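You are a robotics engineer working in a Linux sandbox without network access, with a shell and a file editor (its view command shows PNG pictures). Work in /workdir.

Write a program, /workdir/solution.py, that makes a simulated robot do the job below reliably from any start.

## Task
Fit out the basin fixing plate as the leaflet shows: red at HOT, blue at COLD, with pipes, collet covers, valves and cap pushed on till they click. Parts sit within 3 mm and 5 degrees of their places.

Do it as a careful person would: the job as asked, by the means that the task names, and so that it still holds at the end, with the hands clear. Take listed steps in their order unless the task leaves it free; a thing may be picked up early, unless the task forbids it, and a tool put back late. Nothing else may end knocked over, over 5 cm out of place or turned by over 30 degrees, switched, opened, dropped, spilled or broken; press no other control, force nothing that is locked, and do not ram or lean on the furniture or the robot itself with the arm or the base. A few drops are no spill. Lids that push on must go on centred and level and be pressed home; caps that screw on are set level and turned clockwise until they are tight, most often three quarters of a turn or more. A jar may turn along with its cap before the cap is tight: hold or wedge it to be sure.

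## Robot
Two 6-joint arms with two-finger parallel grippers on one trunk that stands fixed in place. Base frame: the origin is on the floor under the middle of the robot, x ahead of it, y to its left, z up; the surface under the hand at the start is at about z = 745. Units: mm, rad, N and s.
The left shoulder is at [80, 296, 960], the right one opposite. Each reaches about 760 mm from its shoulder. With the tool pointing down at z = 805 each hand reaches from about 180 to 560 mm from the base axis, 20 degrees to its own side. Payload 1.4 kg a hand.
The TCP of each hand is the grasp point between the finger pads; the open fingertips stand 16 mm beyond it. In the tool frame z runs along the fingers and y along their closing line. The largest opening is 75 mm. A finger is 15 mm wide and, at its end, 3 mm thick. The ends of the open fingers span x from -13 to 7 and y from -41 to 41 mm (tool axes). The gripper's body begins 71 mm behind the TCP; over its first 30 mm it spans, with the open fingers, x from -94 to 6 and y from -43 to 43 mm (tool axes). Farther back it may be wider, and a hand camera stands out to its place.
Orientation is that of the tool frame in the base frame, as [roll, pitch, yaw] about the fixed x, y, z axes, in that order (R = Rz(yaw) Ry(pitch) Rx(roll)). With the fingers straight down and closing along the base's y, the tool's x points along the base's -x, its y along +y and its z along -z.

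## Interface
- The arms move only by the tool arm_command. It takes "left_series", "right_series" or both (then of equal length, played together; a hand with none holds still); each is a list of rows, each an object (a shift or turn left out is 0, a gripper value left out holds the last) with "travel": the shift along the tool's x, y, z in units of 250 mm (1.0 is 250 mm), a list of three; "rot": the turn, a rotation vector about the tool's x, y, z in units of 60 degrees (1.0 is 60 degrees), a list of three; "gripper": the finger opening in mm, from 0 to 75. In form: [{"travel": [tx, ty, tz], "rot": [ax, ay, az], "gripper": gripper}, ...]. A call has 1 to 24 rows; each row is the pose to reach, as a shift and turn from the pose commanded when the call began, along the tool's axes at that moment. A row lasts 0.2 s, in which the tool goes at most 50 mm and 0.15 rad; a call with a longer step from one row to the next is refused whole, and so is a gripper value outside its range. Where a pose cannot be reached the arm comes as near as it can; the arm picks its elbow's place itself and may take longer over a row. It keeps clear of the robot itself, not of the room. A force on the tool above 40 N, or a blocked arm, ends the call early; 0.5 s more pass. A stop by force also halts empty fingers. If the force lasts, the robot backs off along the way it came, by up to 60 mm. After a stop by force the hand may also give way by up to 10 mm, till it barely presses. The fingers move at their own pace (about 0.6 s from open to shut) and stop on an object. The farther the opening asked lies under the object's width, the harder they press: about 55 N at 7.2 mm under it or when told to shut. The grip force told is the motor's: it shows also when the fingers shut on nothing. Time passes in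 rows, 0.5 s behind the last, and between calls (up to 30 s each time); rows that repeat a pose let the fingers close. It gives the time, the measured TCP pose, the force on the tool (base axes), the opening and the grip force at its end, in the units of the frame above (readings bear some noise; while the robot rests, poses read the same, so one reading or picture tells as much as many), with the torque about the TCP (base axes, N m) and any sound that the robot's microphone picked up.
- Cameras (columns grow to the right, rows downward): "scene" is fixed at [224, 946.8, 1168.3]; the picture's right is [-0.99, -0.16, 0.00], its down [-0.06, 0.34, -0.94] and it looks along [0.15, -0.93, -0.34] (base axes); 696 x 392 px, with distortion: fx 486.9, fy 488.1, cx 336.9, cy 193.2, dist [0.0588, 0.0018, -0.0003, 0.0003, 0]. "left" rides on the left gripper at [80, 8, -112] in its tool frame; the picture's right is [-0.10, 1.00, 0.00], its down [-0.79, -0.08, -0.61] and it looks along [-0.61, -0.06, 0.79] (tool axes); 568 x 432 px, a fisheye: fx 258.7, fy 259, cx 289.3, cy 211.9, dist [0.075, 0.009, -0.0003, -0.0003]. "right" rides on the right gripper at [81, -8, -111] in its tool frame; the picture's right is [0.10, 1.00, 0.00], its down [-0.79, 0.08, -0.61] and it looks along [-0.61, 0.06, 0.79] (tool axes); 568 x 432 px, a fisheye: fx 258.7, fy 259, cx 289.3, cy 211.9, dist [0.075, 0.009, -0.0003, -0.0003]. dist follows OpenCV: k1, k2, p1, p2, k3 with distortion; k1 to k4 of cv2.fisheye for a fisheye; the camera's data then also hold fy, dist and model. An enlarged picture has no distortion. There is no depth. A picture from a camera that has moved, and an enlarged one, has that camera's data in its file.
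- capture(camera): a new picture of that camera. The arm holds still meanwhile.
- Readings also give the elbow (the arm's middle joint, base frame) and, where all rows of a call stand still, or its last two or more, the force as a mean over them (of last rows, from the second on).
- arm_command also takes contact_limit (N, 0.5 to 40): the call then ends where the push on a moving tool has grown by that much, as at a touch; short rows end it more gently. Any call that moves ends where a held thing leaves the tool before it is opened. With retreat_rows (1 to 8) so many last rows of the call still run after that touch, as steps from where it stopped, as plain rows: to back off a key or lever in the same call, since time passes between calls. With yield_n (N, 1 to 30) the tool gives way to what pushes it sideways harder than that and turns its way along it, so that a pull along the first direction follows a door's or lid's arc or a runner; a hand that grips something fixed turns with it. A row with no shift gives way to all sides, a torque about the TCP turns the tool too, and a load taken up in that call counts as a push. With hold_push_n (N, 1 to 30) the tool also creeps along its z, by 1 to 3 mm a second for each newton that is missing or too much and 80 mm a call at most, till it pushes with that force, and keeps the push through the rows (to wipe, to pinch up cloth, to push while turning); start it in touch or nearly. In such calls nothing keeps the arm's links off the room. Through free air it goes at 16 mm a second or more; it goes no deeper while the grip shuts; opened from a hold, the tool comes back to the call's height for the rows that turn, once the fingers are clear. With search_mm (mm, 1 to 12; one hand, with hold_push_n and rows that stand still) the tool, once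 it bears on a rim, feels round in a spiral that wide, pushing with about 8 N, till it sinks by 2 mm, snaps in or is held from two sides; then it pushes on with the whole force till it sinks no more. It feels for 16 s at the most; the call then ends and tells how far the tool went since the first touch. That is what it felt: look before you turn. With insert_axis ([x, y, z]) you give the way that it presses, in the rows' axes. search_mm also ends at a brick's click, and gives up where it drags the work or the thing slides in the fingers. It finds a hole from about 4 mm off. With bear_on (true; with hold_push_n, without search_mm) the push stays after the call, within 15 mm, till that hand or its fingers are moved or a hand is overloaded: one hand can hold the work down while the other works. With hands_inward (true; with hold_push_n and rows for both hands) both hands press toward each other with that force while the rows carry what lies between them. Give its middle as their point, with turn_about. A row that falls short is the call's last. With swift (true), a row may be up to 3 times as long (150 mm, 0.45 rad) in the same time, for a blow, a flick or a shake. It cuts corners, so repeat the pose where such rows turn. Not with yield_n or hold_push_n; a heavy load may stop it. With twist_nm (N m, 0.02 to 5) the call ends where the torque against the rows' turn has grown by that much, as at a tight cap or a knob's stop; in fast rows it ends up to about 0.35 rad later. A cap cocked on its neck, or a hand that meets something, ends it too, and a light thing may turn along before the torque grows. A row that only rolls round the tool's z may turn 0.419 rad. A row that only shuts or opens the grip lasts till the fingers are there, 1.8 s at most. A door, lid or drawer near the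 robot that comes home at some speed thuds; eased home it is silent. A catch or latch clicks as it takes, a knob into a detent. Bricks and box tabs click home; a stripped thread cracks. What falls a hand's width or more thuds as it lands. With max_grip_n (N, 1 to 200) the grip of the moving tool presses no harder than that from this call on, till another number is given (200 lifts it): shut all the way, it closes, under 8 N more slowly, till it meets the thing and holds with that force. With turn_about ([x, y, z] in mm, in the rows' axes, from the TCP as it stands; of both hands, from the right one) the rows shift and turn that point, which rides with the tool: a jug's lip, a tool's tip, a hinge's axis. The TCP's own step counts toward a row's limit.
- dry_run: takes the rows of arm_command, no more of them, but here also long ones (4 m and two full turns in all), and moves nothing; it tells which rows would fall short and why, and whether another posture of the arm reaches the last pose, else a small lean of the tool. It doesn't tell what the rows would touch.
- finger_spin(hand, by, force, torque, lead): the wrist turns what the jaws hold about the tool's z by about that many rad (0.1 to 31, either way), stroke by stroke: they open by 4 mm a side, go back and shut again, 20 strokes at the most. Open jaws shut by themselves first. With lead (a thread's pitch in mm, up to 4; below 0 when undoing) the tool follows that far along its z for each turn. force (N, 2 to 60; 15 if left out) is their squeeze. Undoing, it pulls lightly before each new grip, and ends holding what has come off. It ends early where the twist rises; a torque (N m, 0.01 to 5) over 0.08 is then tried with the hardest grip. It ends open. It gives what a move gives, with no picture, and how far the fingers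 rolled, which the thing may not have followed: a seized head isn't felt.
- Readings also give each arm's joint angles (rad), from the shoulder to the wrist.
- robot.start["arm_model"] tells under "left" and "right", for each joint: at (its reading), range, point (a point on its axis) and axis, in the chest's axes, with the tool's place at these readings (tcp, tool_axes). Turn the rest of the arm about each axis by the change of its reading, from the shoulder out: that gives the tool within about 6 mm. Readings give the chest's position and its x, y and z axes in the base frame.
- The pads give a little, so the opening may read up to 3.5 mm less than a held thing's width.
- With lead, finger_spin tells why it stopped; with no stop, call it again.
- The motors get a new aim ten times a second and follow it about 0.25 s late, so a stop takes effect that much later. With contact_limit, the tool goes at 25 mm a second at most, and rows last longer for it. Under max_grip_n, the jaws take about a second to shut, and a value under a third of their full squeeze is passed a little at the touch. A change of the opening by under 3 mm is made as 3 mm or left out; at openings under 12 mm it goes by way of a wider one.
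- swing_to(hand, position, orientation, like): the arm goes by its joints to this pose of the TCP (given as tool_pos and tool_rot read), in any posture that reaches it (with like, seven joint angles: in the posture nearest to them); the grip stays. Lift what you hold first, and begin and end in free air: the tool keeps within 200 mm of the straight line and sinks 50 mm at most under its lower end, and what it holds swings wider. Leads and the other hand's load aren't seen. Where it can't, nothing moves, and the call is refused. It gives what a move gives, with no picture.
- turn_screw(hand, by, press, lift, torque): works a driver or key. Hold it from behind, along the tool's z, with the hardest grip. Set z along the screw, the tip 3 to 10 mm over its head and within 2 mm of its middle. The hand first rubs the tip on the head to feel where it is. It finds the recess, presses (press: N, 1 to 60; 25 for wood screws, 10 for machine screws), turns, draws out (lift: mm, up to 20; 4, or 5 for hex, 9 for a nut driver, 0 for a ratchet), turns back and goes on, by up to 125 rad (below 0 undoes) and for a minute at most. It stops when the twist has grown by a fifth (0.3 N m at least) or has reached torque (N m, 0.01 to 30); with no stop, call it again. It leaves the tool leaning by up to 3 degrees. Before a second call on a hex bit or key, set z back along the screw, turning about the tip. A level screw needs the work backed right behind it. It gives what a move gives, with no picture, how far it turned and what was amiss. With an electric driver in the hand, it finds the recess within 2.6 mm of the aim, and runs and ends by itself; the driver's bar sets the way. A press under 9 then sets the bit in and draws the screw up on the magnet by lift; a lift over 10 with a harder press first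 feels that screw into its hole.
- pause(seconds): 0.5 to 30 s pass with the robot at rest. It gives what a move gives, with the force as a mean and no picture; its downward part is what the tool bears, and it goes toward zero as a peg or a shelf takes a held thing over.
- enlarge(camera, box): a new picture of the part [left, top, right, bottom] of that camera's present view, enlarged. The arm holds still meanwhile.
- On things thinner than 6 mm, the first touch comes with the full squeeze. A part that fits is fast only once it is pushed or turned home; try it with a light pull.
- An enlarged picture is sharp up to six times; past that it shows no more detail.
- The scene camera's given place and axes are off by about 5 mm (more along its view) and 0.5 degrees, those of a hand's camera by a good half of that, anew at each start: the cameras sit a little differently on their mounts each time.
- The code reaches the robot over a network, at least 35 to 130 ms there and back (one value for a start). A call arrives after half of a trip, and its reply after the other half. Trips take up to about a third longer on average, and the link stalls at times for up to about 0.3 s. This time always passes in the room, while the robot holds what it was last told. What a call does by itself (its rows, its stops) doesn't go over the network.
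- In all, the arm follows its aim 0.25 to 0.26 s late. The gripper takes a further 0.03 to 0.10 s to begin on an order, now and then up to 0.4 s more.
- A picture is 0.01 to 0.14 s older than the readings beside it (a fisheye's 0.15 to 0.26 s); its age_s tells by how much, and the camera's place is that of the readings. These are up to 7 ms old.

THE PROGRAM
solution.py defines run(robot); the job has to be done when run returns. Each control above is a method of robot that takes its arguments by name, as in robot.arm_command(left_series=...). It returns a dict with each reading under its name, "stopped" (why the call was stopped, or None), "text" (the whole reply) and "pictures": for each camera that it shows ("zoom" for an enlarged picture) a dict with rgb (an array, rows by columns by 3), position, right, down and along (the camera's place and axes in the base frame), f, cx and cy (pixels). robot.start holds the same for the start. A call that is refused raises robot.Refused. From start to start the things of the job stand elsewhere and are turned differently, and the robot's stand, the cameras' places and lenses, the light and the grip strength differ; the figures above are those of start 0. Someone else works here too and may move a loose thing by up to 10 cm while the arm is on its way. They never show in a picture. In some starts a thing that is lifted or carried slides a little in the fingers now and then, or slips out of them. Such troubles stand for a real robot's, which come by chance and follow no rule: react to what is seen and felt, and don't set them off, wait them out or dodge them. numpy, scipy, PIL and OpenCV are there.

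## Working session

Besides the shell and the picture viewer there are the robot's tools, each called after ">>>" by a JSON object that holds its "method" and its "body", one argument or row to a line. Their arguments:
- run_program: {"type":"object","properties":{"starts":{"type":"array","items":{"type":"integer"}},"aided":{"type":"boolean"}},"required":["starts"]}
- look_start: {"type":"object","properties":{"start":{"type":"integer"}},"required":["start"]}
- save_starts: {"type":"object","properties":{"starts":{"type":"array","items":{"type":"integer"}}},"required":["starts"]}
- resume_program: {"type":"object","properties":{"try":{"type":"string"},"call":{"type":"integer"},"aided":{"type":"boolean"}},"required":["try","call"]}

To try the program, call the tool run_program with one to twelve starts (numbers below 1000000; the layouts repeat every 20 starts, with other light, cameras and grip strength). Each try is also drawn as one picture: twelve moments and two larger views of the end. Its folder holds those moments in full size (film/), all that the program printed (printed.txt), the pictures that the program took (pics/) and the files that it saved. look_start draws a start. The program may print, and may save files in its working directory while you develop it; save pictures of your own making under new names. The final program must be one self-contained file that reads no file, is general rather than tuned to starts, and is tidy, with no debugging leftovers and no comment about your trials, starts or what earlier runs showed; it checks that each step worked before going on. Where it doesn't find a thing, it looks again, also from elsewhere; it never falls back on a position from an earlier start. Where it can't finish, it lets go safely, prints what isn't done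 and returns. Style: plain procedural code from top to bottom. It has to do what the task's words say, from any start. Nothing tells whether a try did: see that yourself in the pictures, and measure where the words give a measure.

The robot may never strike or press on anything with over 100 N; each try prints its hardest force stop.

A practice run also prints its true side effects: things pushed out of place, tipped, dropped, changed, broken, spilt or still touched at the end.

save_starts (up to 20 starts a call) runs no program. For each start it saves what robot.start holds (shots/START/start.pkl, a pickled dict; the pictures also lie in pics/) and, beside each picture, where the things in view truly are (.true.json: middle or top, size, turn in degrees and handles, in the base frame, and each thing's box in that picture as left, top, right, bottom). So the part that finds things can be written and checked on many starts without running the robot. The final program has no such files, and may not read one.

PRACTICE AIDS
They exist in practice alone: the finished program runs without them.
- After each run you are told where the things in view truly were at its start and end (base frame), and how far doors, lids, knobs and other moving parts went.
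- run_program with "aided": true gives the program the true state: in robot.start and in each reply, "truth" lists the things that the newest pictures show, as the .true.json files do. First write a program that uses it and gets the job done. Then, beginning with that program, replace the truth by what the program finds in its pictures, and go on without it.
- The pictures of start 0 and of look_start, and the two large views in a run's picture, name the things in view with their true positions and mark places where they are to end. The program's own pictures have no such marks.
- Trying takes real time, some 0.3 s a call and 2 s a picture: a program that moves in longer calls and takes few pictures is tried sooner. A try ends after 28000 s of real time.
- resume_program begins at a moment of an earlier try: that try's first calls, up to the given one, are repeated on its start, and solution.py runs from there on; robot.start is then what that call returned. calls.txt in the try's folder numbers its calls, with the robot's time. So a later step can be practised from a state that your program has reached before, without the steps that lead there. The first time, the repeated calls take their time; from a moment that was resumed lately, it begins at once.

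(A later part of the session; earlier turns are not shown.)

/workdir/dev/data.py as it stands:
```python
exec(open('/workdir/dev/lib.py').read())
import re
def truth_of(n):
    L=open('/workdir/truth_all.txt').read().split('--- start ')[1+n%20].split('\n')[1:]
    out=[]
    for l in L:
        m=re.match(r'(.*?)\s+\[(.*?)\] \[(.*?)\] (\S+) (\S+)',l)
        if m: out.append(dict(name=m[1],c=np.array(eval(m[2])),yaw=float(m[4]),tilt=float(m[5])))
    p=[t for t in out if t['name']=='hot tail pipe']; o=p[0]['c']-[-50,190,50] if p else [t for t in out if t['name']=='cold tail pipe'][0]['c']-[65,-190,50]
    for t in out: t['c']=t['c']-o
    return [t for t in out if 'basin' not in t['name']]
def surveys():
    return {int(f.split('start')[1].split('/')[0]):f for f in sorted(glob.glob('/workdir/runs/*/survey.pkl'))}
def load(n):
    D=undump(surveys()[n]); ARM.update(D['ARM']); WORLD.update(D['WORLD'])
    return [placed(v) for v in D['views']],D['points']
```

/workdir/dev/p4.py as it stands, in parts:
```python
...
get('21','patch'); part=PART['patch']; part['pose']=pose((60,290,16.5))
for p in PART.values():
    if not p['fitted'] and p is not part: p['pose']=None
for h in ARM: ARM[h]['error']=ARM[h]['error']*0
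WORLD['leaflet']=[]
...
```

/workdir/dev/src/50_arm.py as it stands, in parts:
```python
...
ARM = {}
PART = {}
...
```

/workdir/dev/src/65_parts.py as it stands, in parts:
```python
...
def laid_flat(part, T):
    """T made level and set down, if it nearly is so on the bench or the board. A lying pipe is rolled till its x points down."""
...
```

```bash
cd /workdir; cat dev/build.py dev/t_all.py dev/harness.py dev/mock.py
```

```text
import sys,glob,re
src=''.join(open(f).read() for f in sorted(glob.glob('/workdir/dev/src/*.py')))
if len(sys.argv)>1 and sys.argv[1]!='final':
    src=src.replace('def run(robot)','def main_run(robot)').replace('#D ','')+open('/workdir/dev/harness.py').read()+open(sys.argv[1]).read()
    src+='\nSTATE=None\n'
    for a in sys.argv[2:]:
        if a.endswith('.pkl'):
            import base64,zlib;a='STATE=%r'%base64.b64encode(zlib.compress(open(a,'rb').read()))
        src+='\n'+a+'\n'
else:
    src=''.join(l for l in src.splitlines(True) if not l.lstrip().startswith('#D '))
compile(src,'solution.py','exec');open('/workdir/solution.py','w').write(src);print(len(src.splitlines()),'lines')
def dev_run(robot):
    if STATE: load_state()
    else: wake(robot); list_parts(); survey(robot)
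    for k in list(PART)[globals().get('UPTO', 99):]: PART[k]['fitted_skip'] = True
    try:
        for part in list(PART.values())[:globals().get('UPTO', 99)]:
            for _ in range(globals().get('LEGS', 6)):
                if not part['fitted']: save_state(part['name']); advance(robot, part)
            log('====', part['name'], part['fitted'])
            if not part['fitted']: break
    finally: save_state('end')


# ================= DEV HARNESS (not in the final program) =================
import pickle as _pk, time as _tm, builtins as _bi, traceback as _tb
np.set_printoptions(precision=1, suppress=True, linewidth=220)
_LOG = open('log.txt', 'w')
_ST = dict(n=0, t=0.0, t0=_tm.time(), wait=0.0, robot=None)
def log(*a):
    _bi.print('[%d %.0fs]' % (_ST['n'], _ST['t']), *[round(float(x), 2) if isinstance(x, (float, np.floating)) else x for x in a], file=_LOG); _LOG.flush()
def print(*a):
    log(*a); _bi.print(*a)
def _slim(o):
    if isinstance(o, dict):
        if 'lab' in o: return {k: (v if k != 'rgb' else cv2.imencode('.jpg', v, [1, 97])[1]) for k, v in o.items() if k not in ('lab', 'hand', 'tints')}
        return {k: _slim(v) for k, v in o.items()}
    if isinstance(o, (list, tuple)): return type(o)(_slim(v) for v in o)
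    return o
def dump(name, o):
    _pk.dump(_slim(o), open(name + '.pkl', 'wb'))
class _Robot:
    def __init__(s, r): s._r = r; s.start = r.start; s.Refused = r.Refused
    def __getattr__(s, n):
        f = getattr(s._r, n)
        def g(**kw):
            t = _tm.time(); r = f(**kw); _ST['wait'] += _tm.time() - t; _ST['n'] += 1; _ST['t'] = r.get('time_s', _ST['t'])
            if 'truth' in r: _ST['truth'] = r['truth']
            ex = [l for l in r['text'].split('\n') if not l.startswith(('left_', 'right_', 'chest', 'time_s', 'left joints allow', 'right joints allow', 'taken')) and 'an f, cx' not in l]
            if ex or r.get('stopped'): log('   >>', n, {k: v for k, v in kw.items() if 'series' not in k}, r.get('stopped'), ex)
            return r
        return g
def save_state(name):
    dump('state_%s_%d' % (name.replace(' ', '_'), _ST['n']), dict(ARM={h: dict(a, part=a['part'] and a['part']['name']) for h, a in ARM.items()}, WORLD=WORLD, PART={k: {x: y for x, y in p.items() if x not in ('body', 'seat', 'entry')} for k, p in PART.items()}, n=_ST['n'])); dump('trace', TRACE)
def load_state(S=None):
    import base64, zlib
    S = S or _pk.loads(zlib.decompress(base64.b64decode(STATE)))
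    ARM.update(S['ARM']); WORLD.update(S['WORLD']); list_parts(); _ST['n'] = S['n']
    for k, p in S['PART'].items(): PART[k].update(p)
    for a in ARM.values(): a['part'] = a['part'] and PART[a['part']]; a.setdefault('trail', TRAIL.copy())
def true_place(name):
    return [t for t in _ST.get('truth', []) if name in t['name']]
def run(robot):
    _ST['robot'] = _Robot(robot)
    try: dev_run(_ST['robot'])
    except Exception: print(_tb.format_exc()[-700:])
    dump('trace', TRACE)
    log('real %.0f s, waiting %.0f s' % (_tm.time() - _ST['t0'], _ST['wait']))
def jpg(name, view, things):
    im = np.ascontiguousarray(view['rgb'][..., ::-1])
    for k, (b, T) in enumerate(things):
        i = visible_edges(view, b, T, [t for j, t in enumerate(things) if j != k], most=3000)
        if len(i):
            for u, v in project(view, apply(T, b['points'][i])): im[int(round(v)), int(round(u))] = (0, 255, 0)
    cv2.imwrite('v%04d_%s.jpg' % (_ST['n'], name.replace(' ', '_')), im)
def show(T): return np.r_[T[:3, 3], np.degrees(T[:2, 2])]
def status(tag, hand):
    a = ARM[hand]; log('  ', tag, show(tool(hand) @ a['held']), 'F', a['force'], 'lag', (joints_for(hand, a['aim']) - a['q']) * 1000, 'w', a['opening'])
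def jpgs(name, views, things_):
    for v in views: jpg(name + '_' + v['camera'], v, things_)
# offline kinematic stand-in for the robot: python3 dev/mock.py N [events]   (needs /tmp/parts_N.pkl)
import os,time
os.makedirs('/tmp/mock',exist_ok=True); os.chdir('/tmp/mock')
exec(open('/workdir/dev/data.py').read()); exec(open('/workdir/dev/harness.py').read().replace("'log.txt'","'log_%s.txt'%sys.argv[1]"))
dump=lambda *a:0
if '-j' not in sys.argv: jpg=lambda *a:0
COL=dict(red=(200,55,48),blue=(50,85,170),orange=(235,125,65),green=(140,170,150),wood=(175,140,105),brass=(170,140,50),black=(70,70,70),white=(230,230,230))
class Mock:
    class Refused(Exception): pass
    def __init__(s,events):
        s.start={}; s.t=0; s.cmd={h:a['aim'].copy() for h,a in ARM.items()}; s.q={h:a['q'].copy() for h,a in ARM.items()}; s.w={h:75. for h in ARM}
        s.P={k:p['pose'].copy() for k,p in PART.items()}; s.held={}; s.clicked=set(); s.events=events; s.carried=0
    def tool(s,h): return true_tool(h,s.q[h],ARM[h]['lean'],ARM[h]['error'])
    def reply(s,text='',stopped=None):
        r=dict(text=text,stopped=stopped,time_s=s.t)
        for h in ARM:
            T=chain(h,s.q[h])[1]; r.update({h+'_tool_pos':T[:3,3],h+'_tool_rot':Rotation.from_matrix(T[:3,:3]).as_euler('xyz'),h+'_gripper_width':s.w[h],h+'_contact_force':[0,0,0],h+'_ft_torque':[0,0,0]})
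        return r
    def swing_to(s,hand,position,orientation,like=None):
        s.cmd[hand]=pose(position,Rotation.from_euler('xyz',orientation).as_matrix()); s.q[hand]=joints_for(hand,s.cmd[hand]); return s.reply()
    def arm_command(s,**kw):
        (k,rows),=kw.items(); h=k[:-7]; A=s.cmd[h]; text=''; assert len(rows)<=24; s.t+=.2*len(rows)+.6
        for r in rows:
            s.cmd[h]=A@pose(np.array(r['travel'])*250,spin(np.array(r['rot'])*np.pi/3)); q=joints_for(h,s.cmd[h])
            if ease(q)<-0.02: s.cmd[h]=chain(h,s.q[h])[1]; return s.reply('out of reach')
            old=s.q[h]
            if h in s.held: n,H=s.held[h]; q=q-give(h,old,WEIGHT[PART[n]['kind']]*Z,apply(H,PART[n]['body']['middle']))
            s.q[h]=old.clip(q-TRAIL[1],q-TRAIL[0])
            if h in s.held:
                p=PART[n]; T=s.tool(h)@H; S=seat_of(p)
                if on_its_axis(p,s.P[n]) and T[2,3]<S[2,3]:
                    if T[2,3]<S[2,3]-8 and n not in s.clicked and p['kind'] in CLICKING: s.clicked.add(n); text='heard: snap'
                    if s.P[n][2,3]<S[2,3]+1.5: s.q[h]=old
                s.P[n]=s.tool(h)@H if len(s.held)<2 else s.P[n]
                if s.P[n][2,3]>100 and len(rows)>8 and ('drop',n) in s.events:
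                    s.events.remove(('drop',n)); T=pose((-210,s.P[n][1,3]*.5,0))@(np.eye(4) if p['kind'] in RINGS+('patch',) else turn(Z,70)@turn(Y,90)@turn(Z,90)); s.P[n]=shifted(T,(BENCH-lowest(p['body'],T))*Z); del s.held[h]; s.w[h]=0; s.cmd[h]=chain(h,s.q[h])[1]; return s.reply('','the held thing left')
            else:
                for e in list(s.events):
                    if e[0]=='move' and np.linalg.norm(s.tool(h)[:3,3]-s.P[e[1]][:3,3])<110: s.events.remove(e); s.P[e[1]]=shifted(s.P[e[1]],(0,70,0))
                if s.w[h]>20 and room(h,s.q[h],s.w[h],[(PART[n]['body'],T) for n,T in s.P.items() if n!='patch']+furniture())<-2.5: log('MOCK: hand collides',s.tool(h)[:3,3])
            if 'gripper' in r:
                g=r['gripper']; assert 0<=g<=75; s.w[h]=g
                if h in s.held and g>WIDTH[PART[n]['kind']]:
                    del s.held[h]; p=PART[n]
                    if on_its_axis(p,s.P[n]): s.P[n]=pose(seat_of(p)[:3,3],aligned(s.P[n][:3,2],Z)@s.P[n][:3,:3])
                elif h not in s.held and g==0:
                    for n,T in s.P.items():
                        if n=='patch' and T[2,3]<50: T=tipped(T,inverse(T)@s.tool(h),1)
                        if clearance(apply(s.tool(h),[(0,0,12),(0,0,8),(0,0,-2)]),[(PART[n]['body'],T)]).min()<1 and (ARM[h]['opening']>WIDTH[PART[n]['kind']]-1) and n==CURRENT[0]:
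                            s.held[h]=n,as_gripped(PART[n],inverse(s.tool(h))@T)
                    if h in s.held: n=s.held[h][0]
                if h in s.held: s.w[h]=WIDTH[PART[s.held[h][0]]['kind']]-1
        return s.reply(text)
    def shoot(s,camera,box=None):
        s.t+=.3
        if camera=='scene': lens=dict(WORLD['scene']); given=np.eye(4)
        else: lens=dict(ARM[camera]['lens'],T=s.tool(camera)@true_mount(camera,ARM[camera]['error'])); given=chain(camera,s.q[camera])[1]@ARM[camera]['mount']
        if box:
            assert box[2]>box[0] and box[3]>box[1]
            d=sight(lens,[(u,v) for u in np.linspace(box[0],box[2],3) for v in np.linspace(box[1],box[3],3)]); d=d[:,:2]/d[:,2:].clip(.2); f=500/np.ptp(d,axis=0).max()
            lens.update(fisheye=None,focal=np.array([f,f]),centre=-d.min(0)*f,size=(np.ptp(d,axis=0)*f).astype(int))
        im=np.zeros((*lens['size'][::-1],3),np.uint8); im[:]=COL['wood']; eye=lens['T'][:3,3]
        all_=[(PLATE,WORLD['plate'])]+[(PART[n]['body'],T) for n,T in s.P.items()]+[t for h in ARM for t in fingers(s.tool(h),s.w[h])]
        hs=[(h,T) for b,T in all_ for h in b['hulls']]
        for h,T in sorted(hs,key=lambda x:-np.linalg.norm(apply(x[1],x[0]['middle'])-eye)-200*(x[0]['radius']>90)):
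            if apply(inverse(lens['T'])@T,h['corners'])[:,2].min()>5: cv2.fillConvexPoly(im,cv2.convexHull((16*project(lens,apply(T,h['corners'])).clip(-3000,3000)).astype(np.int32)),COL.get(h['colour'],(150,150,150)),cv2.LINE_AA,4)
        for k,(b,T) in enumerate(all_[:13]):
            i=visible_edges(lens,b,T,all_[:k]+all_[k+1:],3000)
            if len(i):
                for a,c in zip(*[(16*project(lens,apply(T,b['points'][i]+e*b['along'][i]))).astype(int) for e in (-.8,.8)]): cv2.line(im,tuple(map(int,a)),tuple(map(int,c)),(110,110,110),1,cv2.LINE_AA,4)
        pic=dict(rgb=im,f=lens['focal'][0],fy=lens['focal'][1],cx=lens['centre'][0],cy=lens['centre'][1],position=given[:3,3],right=given[:3,0],down=given[:3,1],along=given[:3,2])
        if lens['fisheye'] is not None: pic.update(model='fisheye',dist=list(lens['fisheye']))
        return dict(text='',pictures={'zoom' if box else camera:pic})
    capture=enlarge=shoot
CURRENT=[None]; _take=take
def take(robot,hand,part,grasp): CURRENT[0]=part['name']; return _take(robot,hand,part,grasp)
n=int(sys.argv[1]); D=pickle.load(open('/tmp/parts_%d.pkl'%n,'rb')); S=pickle.load(open('/workdir/runs/014_start0/state_red_pipe_49.pkl','rb'))
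WORLD.update(S['WORLD']); WORLD.update(D['WORLD']); list_parts()
for h in SIDE: ARM[h]={**S['ARM'][h],**D['ARM'][h],'cast':np.zeros(2,np.float32),'trail':TRAIL.copy(),'held':None}
for k,p in D['PART'].items(): PART[k]['pose']=laid_flat(PART[k],p['pose'])
R=_Robot(Mock([tuple(a.split(':')) for a in sys.argv[2:] if ':' in a])); t=time.time()
try: fit_all(R)
except Exception: print(_tb.format_exc()[-900:])
print(n,'done',[k for k,p in PART.items() if not p['fitted']],'calls',_ST['n'],'%.0fs'%(time.time()-t))
```

```bash
cd /workdir; ls /tmp/parts_*; (timeout 550 python3 dev/mock.py 21 > /tmp/mock21.txt 2>&1 &) ; timeout 550 python3 dev/mock.py 0 > /tmp/mock0.txt 2>&1; sleep 2; cat /tmp/mock0.txt /tmp/mock21.txt; grep "plan\|====\|MOCK" /tmp/mock/log_0.txt | cut -c1-220
```

```text
/tmp/parts_0.pkl
/tmp/parts_15.pkl
/tmp/parts_21.pkl
/tmp/parts_22.pkl
/tmp/parts_23.pkl
/tmp/parts_24.pkl
/tmp/parts_25.pkl
/tmp/parts_26.pkl
/tmp/parts_28.pkl
/tmp/parts_29.pkl
/tmp/parts_30.pkl
/tmp/parts_31.pkl
/tmp/parts_32.pkl
Traceback (most recent call last):
  File "/workdir/dev/mock.py", line 82, in <module>
    try: fit_all(R)
         ~~~~~~~^^^
  File "/workdir/dev/src/90_job.py", line 63, in fit_all
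    advance(robot, part)
    ~~~~~~~^^^^^^^^^^^^^
  File "/workdir/dev/src/90_job.py", line 31, in advance
    leg = plan_handover(part, things(part))
  File "/workdir/dev/src/75_plan.py", line 240, in plan_handover
    air = holding[:, h, first, None] + holding[:, 1 - h, None, second]
          ~~~~~~~~~~~~~~~~~~~~~~~~~~~^~~~~~~~~~~~~~~~~~~~~~~~~~~~~~~~~
ValueError: operands could not be broadcast together with shapes (72,40,1) (156,72,1) 

0 done ['patch', 'hot rose', 'cold rose', 'collar', 'red valve', 'blue valve', 'cap'] calls 125 36s
Traceback (most recent call last):
  File "/workdir/dev/mock.py", line 82, in <module>
    try: fit_all(R)
         ~~~~~~~^^^
  File "/workdir/dev/src/90_job.py", line 63, in fit_all
    advance(robot, part)
    ~~~~~~~^^^^^^^^^^^^^
  File "/workdir/dev/src/90_job.py", line 31, in advance
    leg = plan_handover(part, things(part))
  File "/workdir/dev/src/75_plan.py", line 240, in plan_handover
    air = holding[:, h, first, None] + holding[:, 1 - h, None, second]
          ~~~~~~~~~~~~~~~~~~~~~~~~~~~^~~~~~~~~~~~~~~~~~~~~~~~~~~~~~~~~
ValueError: operands could not be broadcast together with shapes (72,16,1) (124,72,1) 

21 done ['patch', 'hot rose', 'cold rose', 'collar', 'red valve', 'blue valve', 'cap'] calls 106 30s
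[0 0s] plan red pipe 3.88 [('left', 23, 'seat')] spots 2
[20 34s] ==== red pipe True
[20 34s] plan blue pipe 4.58 [('right', 38, 'seat')] spots 2
[42 75s] ==== blue pipe True
[42 75s] plan red collet cover 6.17 [('left', 45, 'seat')] spots 33
[64 124s] ==== red collet cover True
[64 124s] plan blue collet cover 4.94 [('right', 30, 'seat')] spots 38
[86 173s] ==== blue collet cover True
[86 173s] plan waste pipe 11.65 [('right', 128, ([-251, -189, 4], 90)), ('left', -38, 'seat')] spots 288
[101 205s] plan waste pipe 5.67 [('left', -38, 'seat')] spots 288
[125 256s] ==== waste pipe True
    leg = plan_handover(part, things(part))
  File "/workdir/dev/src/75_plan.py", line 240, in plan_handover
```

```bash
cd /workdir; sed -i 's/air = holding\[:, h, first, None\] + holding\[:, 1 - h, None, second\]/air = holding[:, h][:, first, None] + holding[:, 1 - h][:, None, second]/' dev/src/75_plan.py
(timeout 550 python3 dev/mock.py 21 > /tmp/mock21.txt 2>&1 &) ; timeout 550 python3 dev/mock.py 0 > /tmp/mock0.txt 2>&1; sleep 2; cat /tmp/mock0.txt /tmp/mock21.txt; grep "plan\|====\|MOCK" /tmp/mock/log_0.txt | cut -c1-220
```

```text
0 done [] calls 337 83s
21 done [] calls 286 62s
[0 0s] plan red pipe 3.88 [('left', 23, 'seat')] spots 2
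[20 34s] ==== red pipe True
[20 34s] plan blue pipe 4.58 [('right', 38, 'seat')] spots 2
[42 75s] ==== blue pipe True
[42 75s] plan red collet cover 6.17 [('left', 45, 'seat')] spots 33
[64 124s] ==== red collet cover True
[64 124s] plan blue collet cover 4.94 [('right', 30, 'seat')] spots 38
[86 173s] ==== blue collet cover True
[86 173s] plan waste pipe 11.65 [('right', 128, ([-251, -189, 4], 90)), ('left', -38, 'seat')] spots 288
[101 205s] plan waste pipe 5.67 [('left', -38, 'seat')] spots 288
[125 256s] ==== waste pipe True
[125 256s] handover plan 1.88 left [-39.  15.   6.] [0.9 0.3 0. ] [39. 30.  6.] [-1.   0.2  0. ] [-40.1 -65.3 259.5  -1.   -0. ] -89.54
[176 363s] ==== patch True
[176 363s] plan hot rose 4.85 [('left', 23, 'seat')] spots 38
[196 407s] ==== hot rose True
[196 407s] plan cold rose 5.15 [('left', 38, 'seat')] spots 38
[213 441s] ==== cold rose True
[213 441s] plan collar 5.05 [('left', 30, 'seat')] spots 38
[230 471s] ==== collar True
[230 471s] plan red valve 13.1 [('left', -90, ([-207, -17, 1], 85)), ('left', 45, 'seat')] spots 627
[244 500s] plan red valve 7.99 [('left', -38, ([-213, 74, -12], 0)), ('left', 23, 'seat')] spots 627
[259 530s] plan red valve 4.09 [('left', 23, 'seat')] spots 27
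[279 568s] ==== red valve True
[279 568s] plan blue valve 8.29 [('right', -38, ([-210, -286, -12], 0)), ('right', 38, 'seat')] spots 627
[296 606s] plan blue valve 4.57 [('right', 38, 'seat')] spots 27
[317 646s] ==== blue valve True
[317 646s] plan cap 6.05 [('right', 45, 'seat')] spots 35
[337 682s] ==== cap True
```

```bash
cd /workdir; python3 - <<'E'
s=open('dev/harness.py').read()
s=s.replace("    for a in ARM.values(): a['part'] =","    for p in PART.values():\n        if p['pose'] is not None and not p['fitted']: p['pose'] = laid_flat(p, p['pose'])\n    for a in ARM.values(): a['part'] =")
open('dev/harness.py','w').write(s)
E
ls runs/019_start0/*.pkl; python3 dev/build.py dev/t_all.py runs/019_start0/state_waste_pipe_190.pkl UPTO=6 LEGS=4
```

```text
runs/019_start0/search_158.pkl
runs/019_start0/state_blue_collet_cover_145.pkl
runs/019_start0/state_blue_collet_cover_158.pkl
runs/019_start0/state_blue_pipe_82.pkl
runs/019_start0/state_end_190.pkl
runs/019_start0/state_over_blue_collet_cover_172.pkl
runs/019_start0/state_over_blue_pipe_93.pkl
runs/019_start0/state_over_red_collet_cover_129.pkl
runs/019_start0/state_over_red_pipe_59.pkl
runs/019_start0/state_red_collet_cover_113.pkl
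runs/019_start0/state_red_pipe_49.pkl
runs/019_start0/state_search_158.pkl
runs/019_start0/state_waste_pipe_190.pkl
runs/019_start0/trace.pkl
1941 lines
```

>>> {"method": "resume_program", "body": {
  "try": "019_start0",
  "call": 190
}}

```text
start 0: the program ran to its end; ended at 482 s after 18 calls; force stops 2, the hardest at 63 N; side effects: tails board is still touched; tails waste is still touched; picture: runs/020_start0/film.png
truly, at the start (base frame, mm): chrome pipe rose middle [493.0, 310.0, 763.0], turned -81.0 degrees; chrome pipe rose middle [408.0, 193.0, 763.0], turned -177.0 degrees; moisture board patch middle [590.0, 360.0, 779.0], turned -90.0 degrees; waste pipe collar middle [441.0, -110.0, 762.0], turned 96.0 degrees; hot tail pipe middle [480.0, 260.0, 807.0], turned -90.0 degrees; hot collet cover middle [461.0, -200.0, 762.0], turned -144.0 degrees; hot stop valve middle [347.0, 352.0, 763.0], turned -94.0 degrees; cold tail pipe middle [595.0, -120.0, 807.0], turned -90.0 degrees; cold collet cover middle [298.0, 201.0, 750.0], turned -66.0 degrees; cold stop valve middle [504.0, -308.0, 771.0], turned -58.0 degrees; waste tail pipe middle [608.0, -161.0, 773.0], turned -116.0 degrees; waste test cap middle [567.0, -249.0, 767.0], turned 144.0 degrees; basin fixing plate middle [530.0, 70.0, 798.0], turned -90.0 degrees; basin tails board middle [510.0, 70.0, 762.0], turned -90.0 degrees
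truly, at the end (base frame, mm): chrome pipe rose middle [493.0, 310.0, 763.0], turned -81.0 degrees; chrome pipe rose middle [408.0, 193.0, 763.0], turned -177.0 degrees; moisture board patch middle [590.0, 360.0, 779.0], turned -90.0 degrees; waste pipe collar middle [441.0, -110.0, 762.0], turned 96.0 degrees; hot tail pipe middle [531.0, 139.0, 833.0], turned -102.0 degrees; hot collet cover middle [531.0, 139.0, 812.0], turned -81.0 degrees; hot stop valve middle [347.0, 352.0, 763.0], turned -94.0 degrees; cold tail pipe middle [530.0, -1.0, 833.0], turned -70.0 degrees; cold collet cover middle [323.0, 282.0, 750.0], turned -66.0 degrees; cold stop valve middle [505.0, -309.0, 771.0], turned -56.0 degrees; waste tail pipe middle [604.0, -164.0, 773.0], turned -111.0 degrees; waste test cap middle [567.0, -249.0, 767.0], turned 144.0 degrees; basin leaflet middle [773.0, 44.0, 878.0], turned -91.0 degrees; basin fixing plate middle [530.0, 69.0, 798.0], turned -90.0 degrees; basin tails board middle [510.0, 70.0, 762.0], turned -90.0 degrees
~~~~~~^^^^^^^^^^^^^^
  File "solution.py", line 1930, in dev_run
    if not part['fitted']: save_state(part['name']); advance(robot, part)
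                                                     ~~~~~~~^^^^^^^^^^^^^
  File "solution.py", line 1831, in advance
    lift(robot, hand)
    ~~~~^^^^^^^^^^^^^
  File "solution.py", line 1680, in lift
    glide(robot, hand, shifted(tool(hand), rise_for(ARM[hand]["part"], held_pose(hand)) * Z), pace=6, free=False)
    ~~~~~^^^^^^^^^^^^^^^^^^^^^^^^^^^^^^^^^^^^^^^^^^^^^^^^^^^^^^^^^^^^^^^^^^^^^^^^^^^^^^^^^^^^^^^^^^^^^^^^^^^^^^^^
  File "solution.py", line 713, in glide
    raise Trouble("a place is out of reach")
<run_path>.Trouble: a place is out of reach
```

```bash
cd /workdir; grep -v "variants\|spot \|found \|settle [0-9]" runs/020_start0/log.txt | cut -c1-260; tail -30 runs/019_start0/log.txt | cut -c1-200; ls runs/020_start0 runs/019_start0 | head -80
```

```text
[190 0s] ==== red pipe True
[190 0s] ==== blue pipe True
[190 0s] ==== red collet cover True
[190 0s] ==== blue collet cover True
[190 0s] plan waste pipe 11.7 [('right', 128, ([-251, -190, 4], 90)), ('left', -38, 'seat')] spots 288
[190 0s]    travel left (0.15, 0) 2.4 [14.8 25.1]
[191 451s]    >> arm_command {} None ['stops so far: 2, the hardest at 63 N']
[192 453s]    >> arm_command {} None ['stops so far: 2, the hardest at 63 N']
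[192 453s]    travel right (0, 0) 6.19 [25.1 20.6]
[193 459s]    >> arm_command {} None ['stops so far: 2, the hardest at 63 N']
[194 460s]    >> arm_command {} None ['stops so far: 2, the hardest at 63 N']
[196 460s]   confirm waste pipe 0.7 0.98 [  40.4 -212.1   15.8   51.4  -25.4] moved [2.  0.9]
[197 463s]    >> arm_command {} None ['stops so far: 2, the hardest at 63 N']
[198 465s]    >> arm_command {} None ['stops so far: 2, the hardest at 63 N']
[199 467s]    >> arm_command {} None ['stops so far: 2, the hardest at 63 N']
[200 468s]    >> arm_command {} None ['stops so far: 2, the hardest at 63 N']
[201 471s]    >> arm_command {} None ['stops so far: 2, the hardest at 63 N']
[202 473s]    >> arm_command {} None ['stops so far: 2, the hardest at 63 N']
[203 474s]    >> arm_command {} None ['stops so far: 2, the hardest at 63 N']
[204 476s]    >> arm_command {} None ['stops so far: 2, the hardest at 63 N']
[205 478s]    >> arm_command {} None ['stops so far: 2, the hardest at 63 N']
[206 479s]    >> arm_command {} None ['right hand out of reach, approached as far as the arm can: row 1 (row 1: the arm is stretched; short by 10.0 mm and 0.07 rad)', 'stops so far: 2, the hardest at 63 N']
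[207 480s]    >> arm_command {} None ['stops so far: 2, the hardest at 63 N']
[207 480s]   at grasp [-1.1  4.7  6.7] 14.57 [-4.4 -1.   3. ]
[208 482s]    >> arm_command {} None ['stops so far: 2, the hardest at 63 N']
[208 482s]    gripped [  37.9 -218.7   15.1   54.5  -17.6] F [-8.4 -1.8  2.4] lag [ 29.3 -13.6 -10.4 -26.4 -18.3  16. ] w 30.8
[208 482s] ~~~~~~^^^^^^^^^^^^^^
  File "solution.py", line 1930, in dev_run
    if not part['fitted']: save_state(part['name']); advance(robot, part)
                                                     ~~~~~~~^^^^^^^^^^^^^
  File "solution.py", line 1831, in advance
    lift(robot, hand)
    ~~~~^^^^^^^^^^^^^
  File "solution.py", line 1680, in lift
    glide(robot, hand, shifted(tool(hand), rise_for(ARM[hand]["part"], held_pose(hand)) * Z), pace=6, free=False)
    ~~~~~^^^^^^^^^^^^^^^^^^^^^^^^^^^^^^^^^^^^^^^^^^^^^^^^^^^^^^^^^^^^^^^^^^^^^^^^^^^^^^^^^^^^^^^^^^^^^^^^^^^^^^^^
  File "solution.py", line 713, in glide
    raise Trouble("a place is out of reach")
<run_path>.Trouble: a place is out of reach

[208 482s] real 419 s, waiting 32 s
[178 421s]   seat 0.65 [  0.3 -69.4  28.9  -0.3  -0.1] moved [ 0.2 -0.  -0.1]
[178 421s]       settle 0 [ 0.6  0.2 -0.1 -1.8 -0.1 -6.4]
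[179 423s]       settle 1 [ 0.8 -0.3  0.1 -0.3  0.7 -2.6]
[180 425s]       settle 2 [ 0.4 -0.3  0.7 -0.3  0.1 -0.5]
[180 425s]   settled True [ 0.3 -0.1  0.5]
[181 427s]   stroke 0 [-0.4  0.4 -8. ]
[181 427s]    stroke [ -0.5 -69.2 115.9   1.2  -0.4] F [-4.2  2.1  0.6] lag [ 1.4 22.8  5.   1.7 -2.2 -6.4] w 28.3
[182 432s]    down [  0.4 -69.8  52.   -0.2   0.1] F [0.5 0.3 4.1] lag [  5.9  28.1  17.6 -19.2  13.   13.4] w 28.3
[183 434s]    press 10 [ -0.7 -68.8  50.4   0.   -0.1] F [-0.8 -0.3 10. ] lag [ 1.9 73.9 34.8 84.5 -2.6  2. ] w 28.3
[184 436s]    press 16 [ -2.4 -67.7  48.8   0.4  -0.4] F [-0.6  0.9 15.5] lag [  1.6 113.4  57.1 127.5  -5.3   3.3] w 28.3
[185 438s]    >> arm_command {} None ['heard: snap']
[185 438s]    press 22 [ -4.5 -66.3  45.5   0.8  -0.8] F [-2.5  2.4 21.3] lag [  1.2 151.   76.2 170.7  -9.3   4.6] w 28.3
[186 440s]    eased [ -0.2 -69.2  49.5  -0.2  -0.1] F [-0.7  0.3  3.6] lag [ 2.3  9.3  4.7 14.3  5.6 -1.5] w 28.3
[190 444s]   anchor 0.54 [ 0.2 -0.2  0.7]
[190 444s]   home? blue collet cover 0.65 [-0.1 -0.2  0.2 -0.2  0.6] twist -74.9
[190 444s] ==== blue collet cover True
[190 444s] Traceback (most recent call last):
  File "solution.py", line 1816, in run
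    try: dev_run(_ST['robot'])
         ~~~~~~~^^^^^^^^^^^^^^
  File "solution.py", line 1839, in dev_run
    if not part['fitted']: save_state(part['name']); advance(robot, part)
                                                     ~~~~~~~^^^^^^^^^^^^^
  File "solution.py", line 1738, in advance
    return make_room(robot, part)
  File "solution.py", line 1718, in make_room
    raise Trouble(f"no grip was found for the {part['name']}")
<run_path>.Trouble: no grip was found for the waste pipe

[190 444s] real 452 s, waiting 411 s
runs/019_start0:
calls.txt
film
film.png
log.txt
pics
printed.txt
search_158.pkl
solution.py
state_blue_collet_cover_145.pkl
state_blue_collet_cover_158.pkl
state_blue_pipe_82.pkl
state_end_190.pkl
state_over_blue_collet_cover_172.pkl
state_over_blue_pipe_93.pkl
state_over_red_collet_cover_129.pkl
state_over_red_pipe_59.pkl
state_red_collet_cover_113.pkl
state_red_pipe_49.pkl
state_search_158.pkl
state_waste_pipe_190.pkl
trace.pkl
v0052_confirm_left.jpg
v0052_confirm_scene.jpg
v0063_hover_left.jpg
v0063_hover_scene.jpg
v0082_home_left.jpg
v0082_home_scene.jpg
v0087_confirm_right.jpg
v0087_confirm_scene.jpg
v0097_hover_right.jpg
v0097_hover_scene.jpg
v0113_home_right.jpg
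v0113_home_scene.jpg
v0118_confirm_left.jpg
v0132_hover_left.jpg
v0132_hover_scene.jpg
v0145_home_left.jpg
v0145_home_scene.jpg
v0150_confirm_right.jpg
v0162_confirm_left.jpg
v0162_confirm_scene.jpg
v0178_hover_left.jpg
v0178_hover_scene.jpg
v0190_home_left.jpg
v0190_home_scene.jpg

runs/020_start0:
calls.txt
film
film.png
log.txt
pics
printed.txt
solution.py
state_end_208.pkl
state_waste_pipe_190.pkl
trace.pkl
v0196_confirm_right.jpg
v0196_confirm_scene.jpg
```

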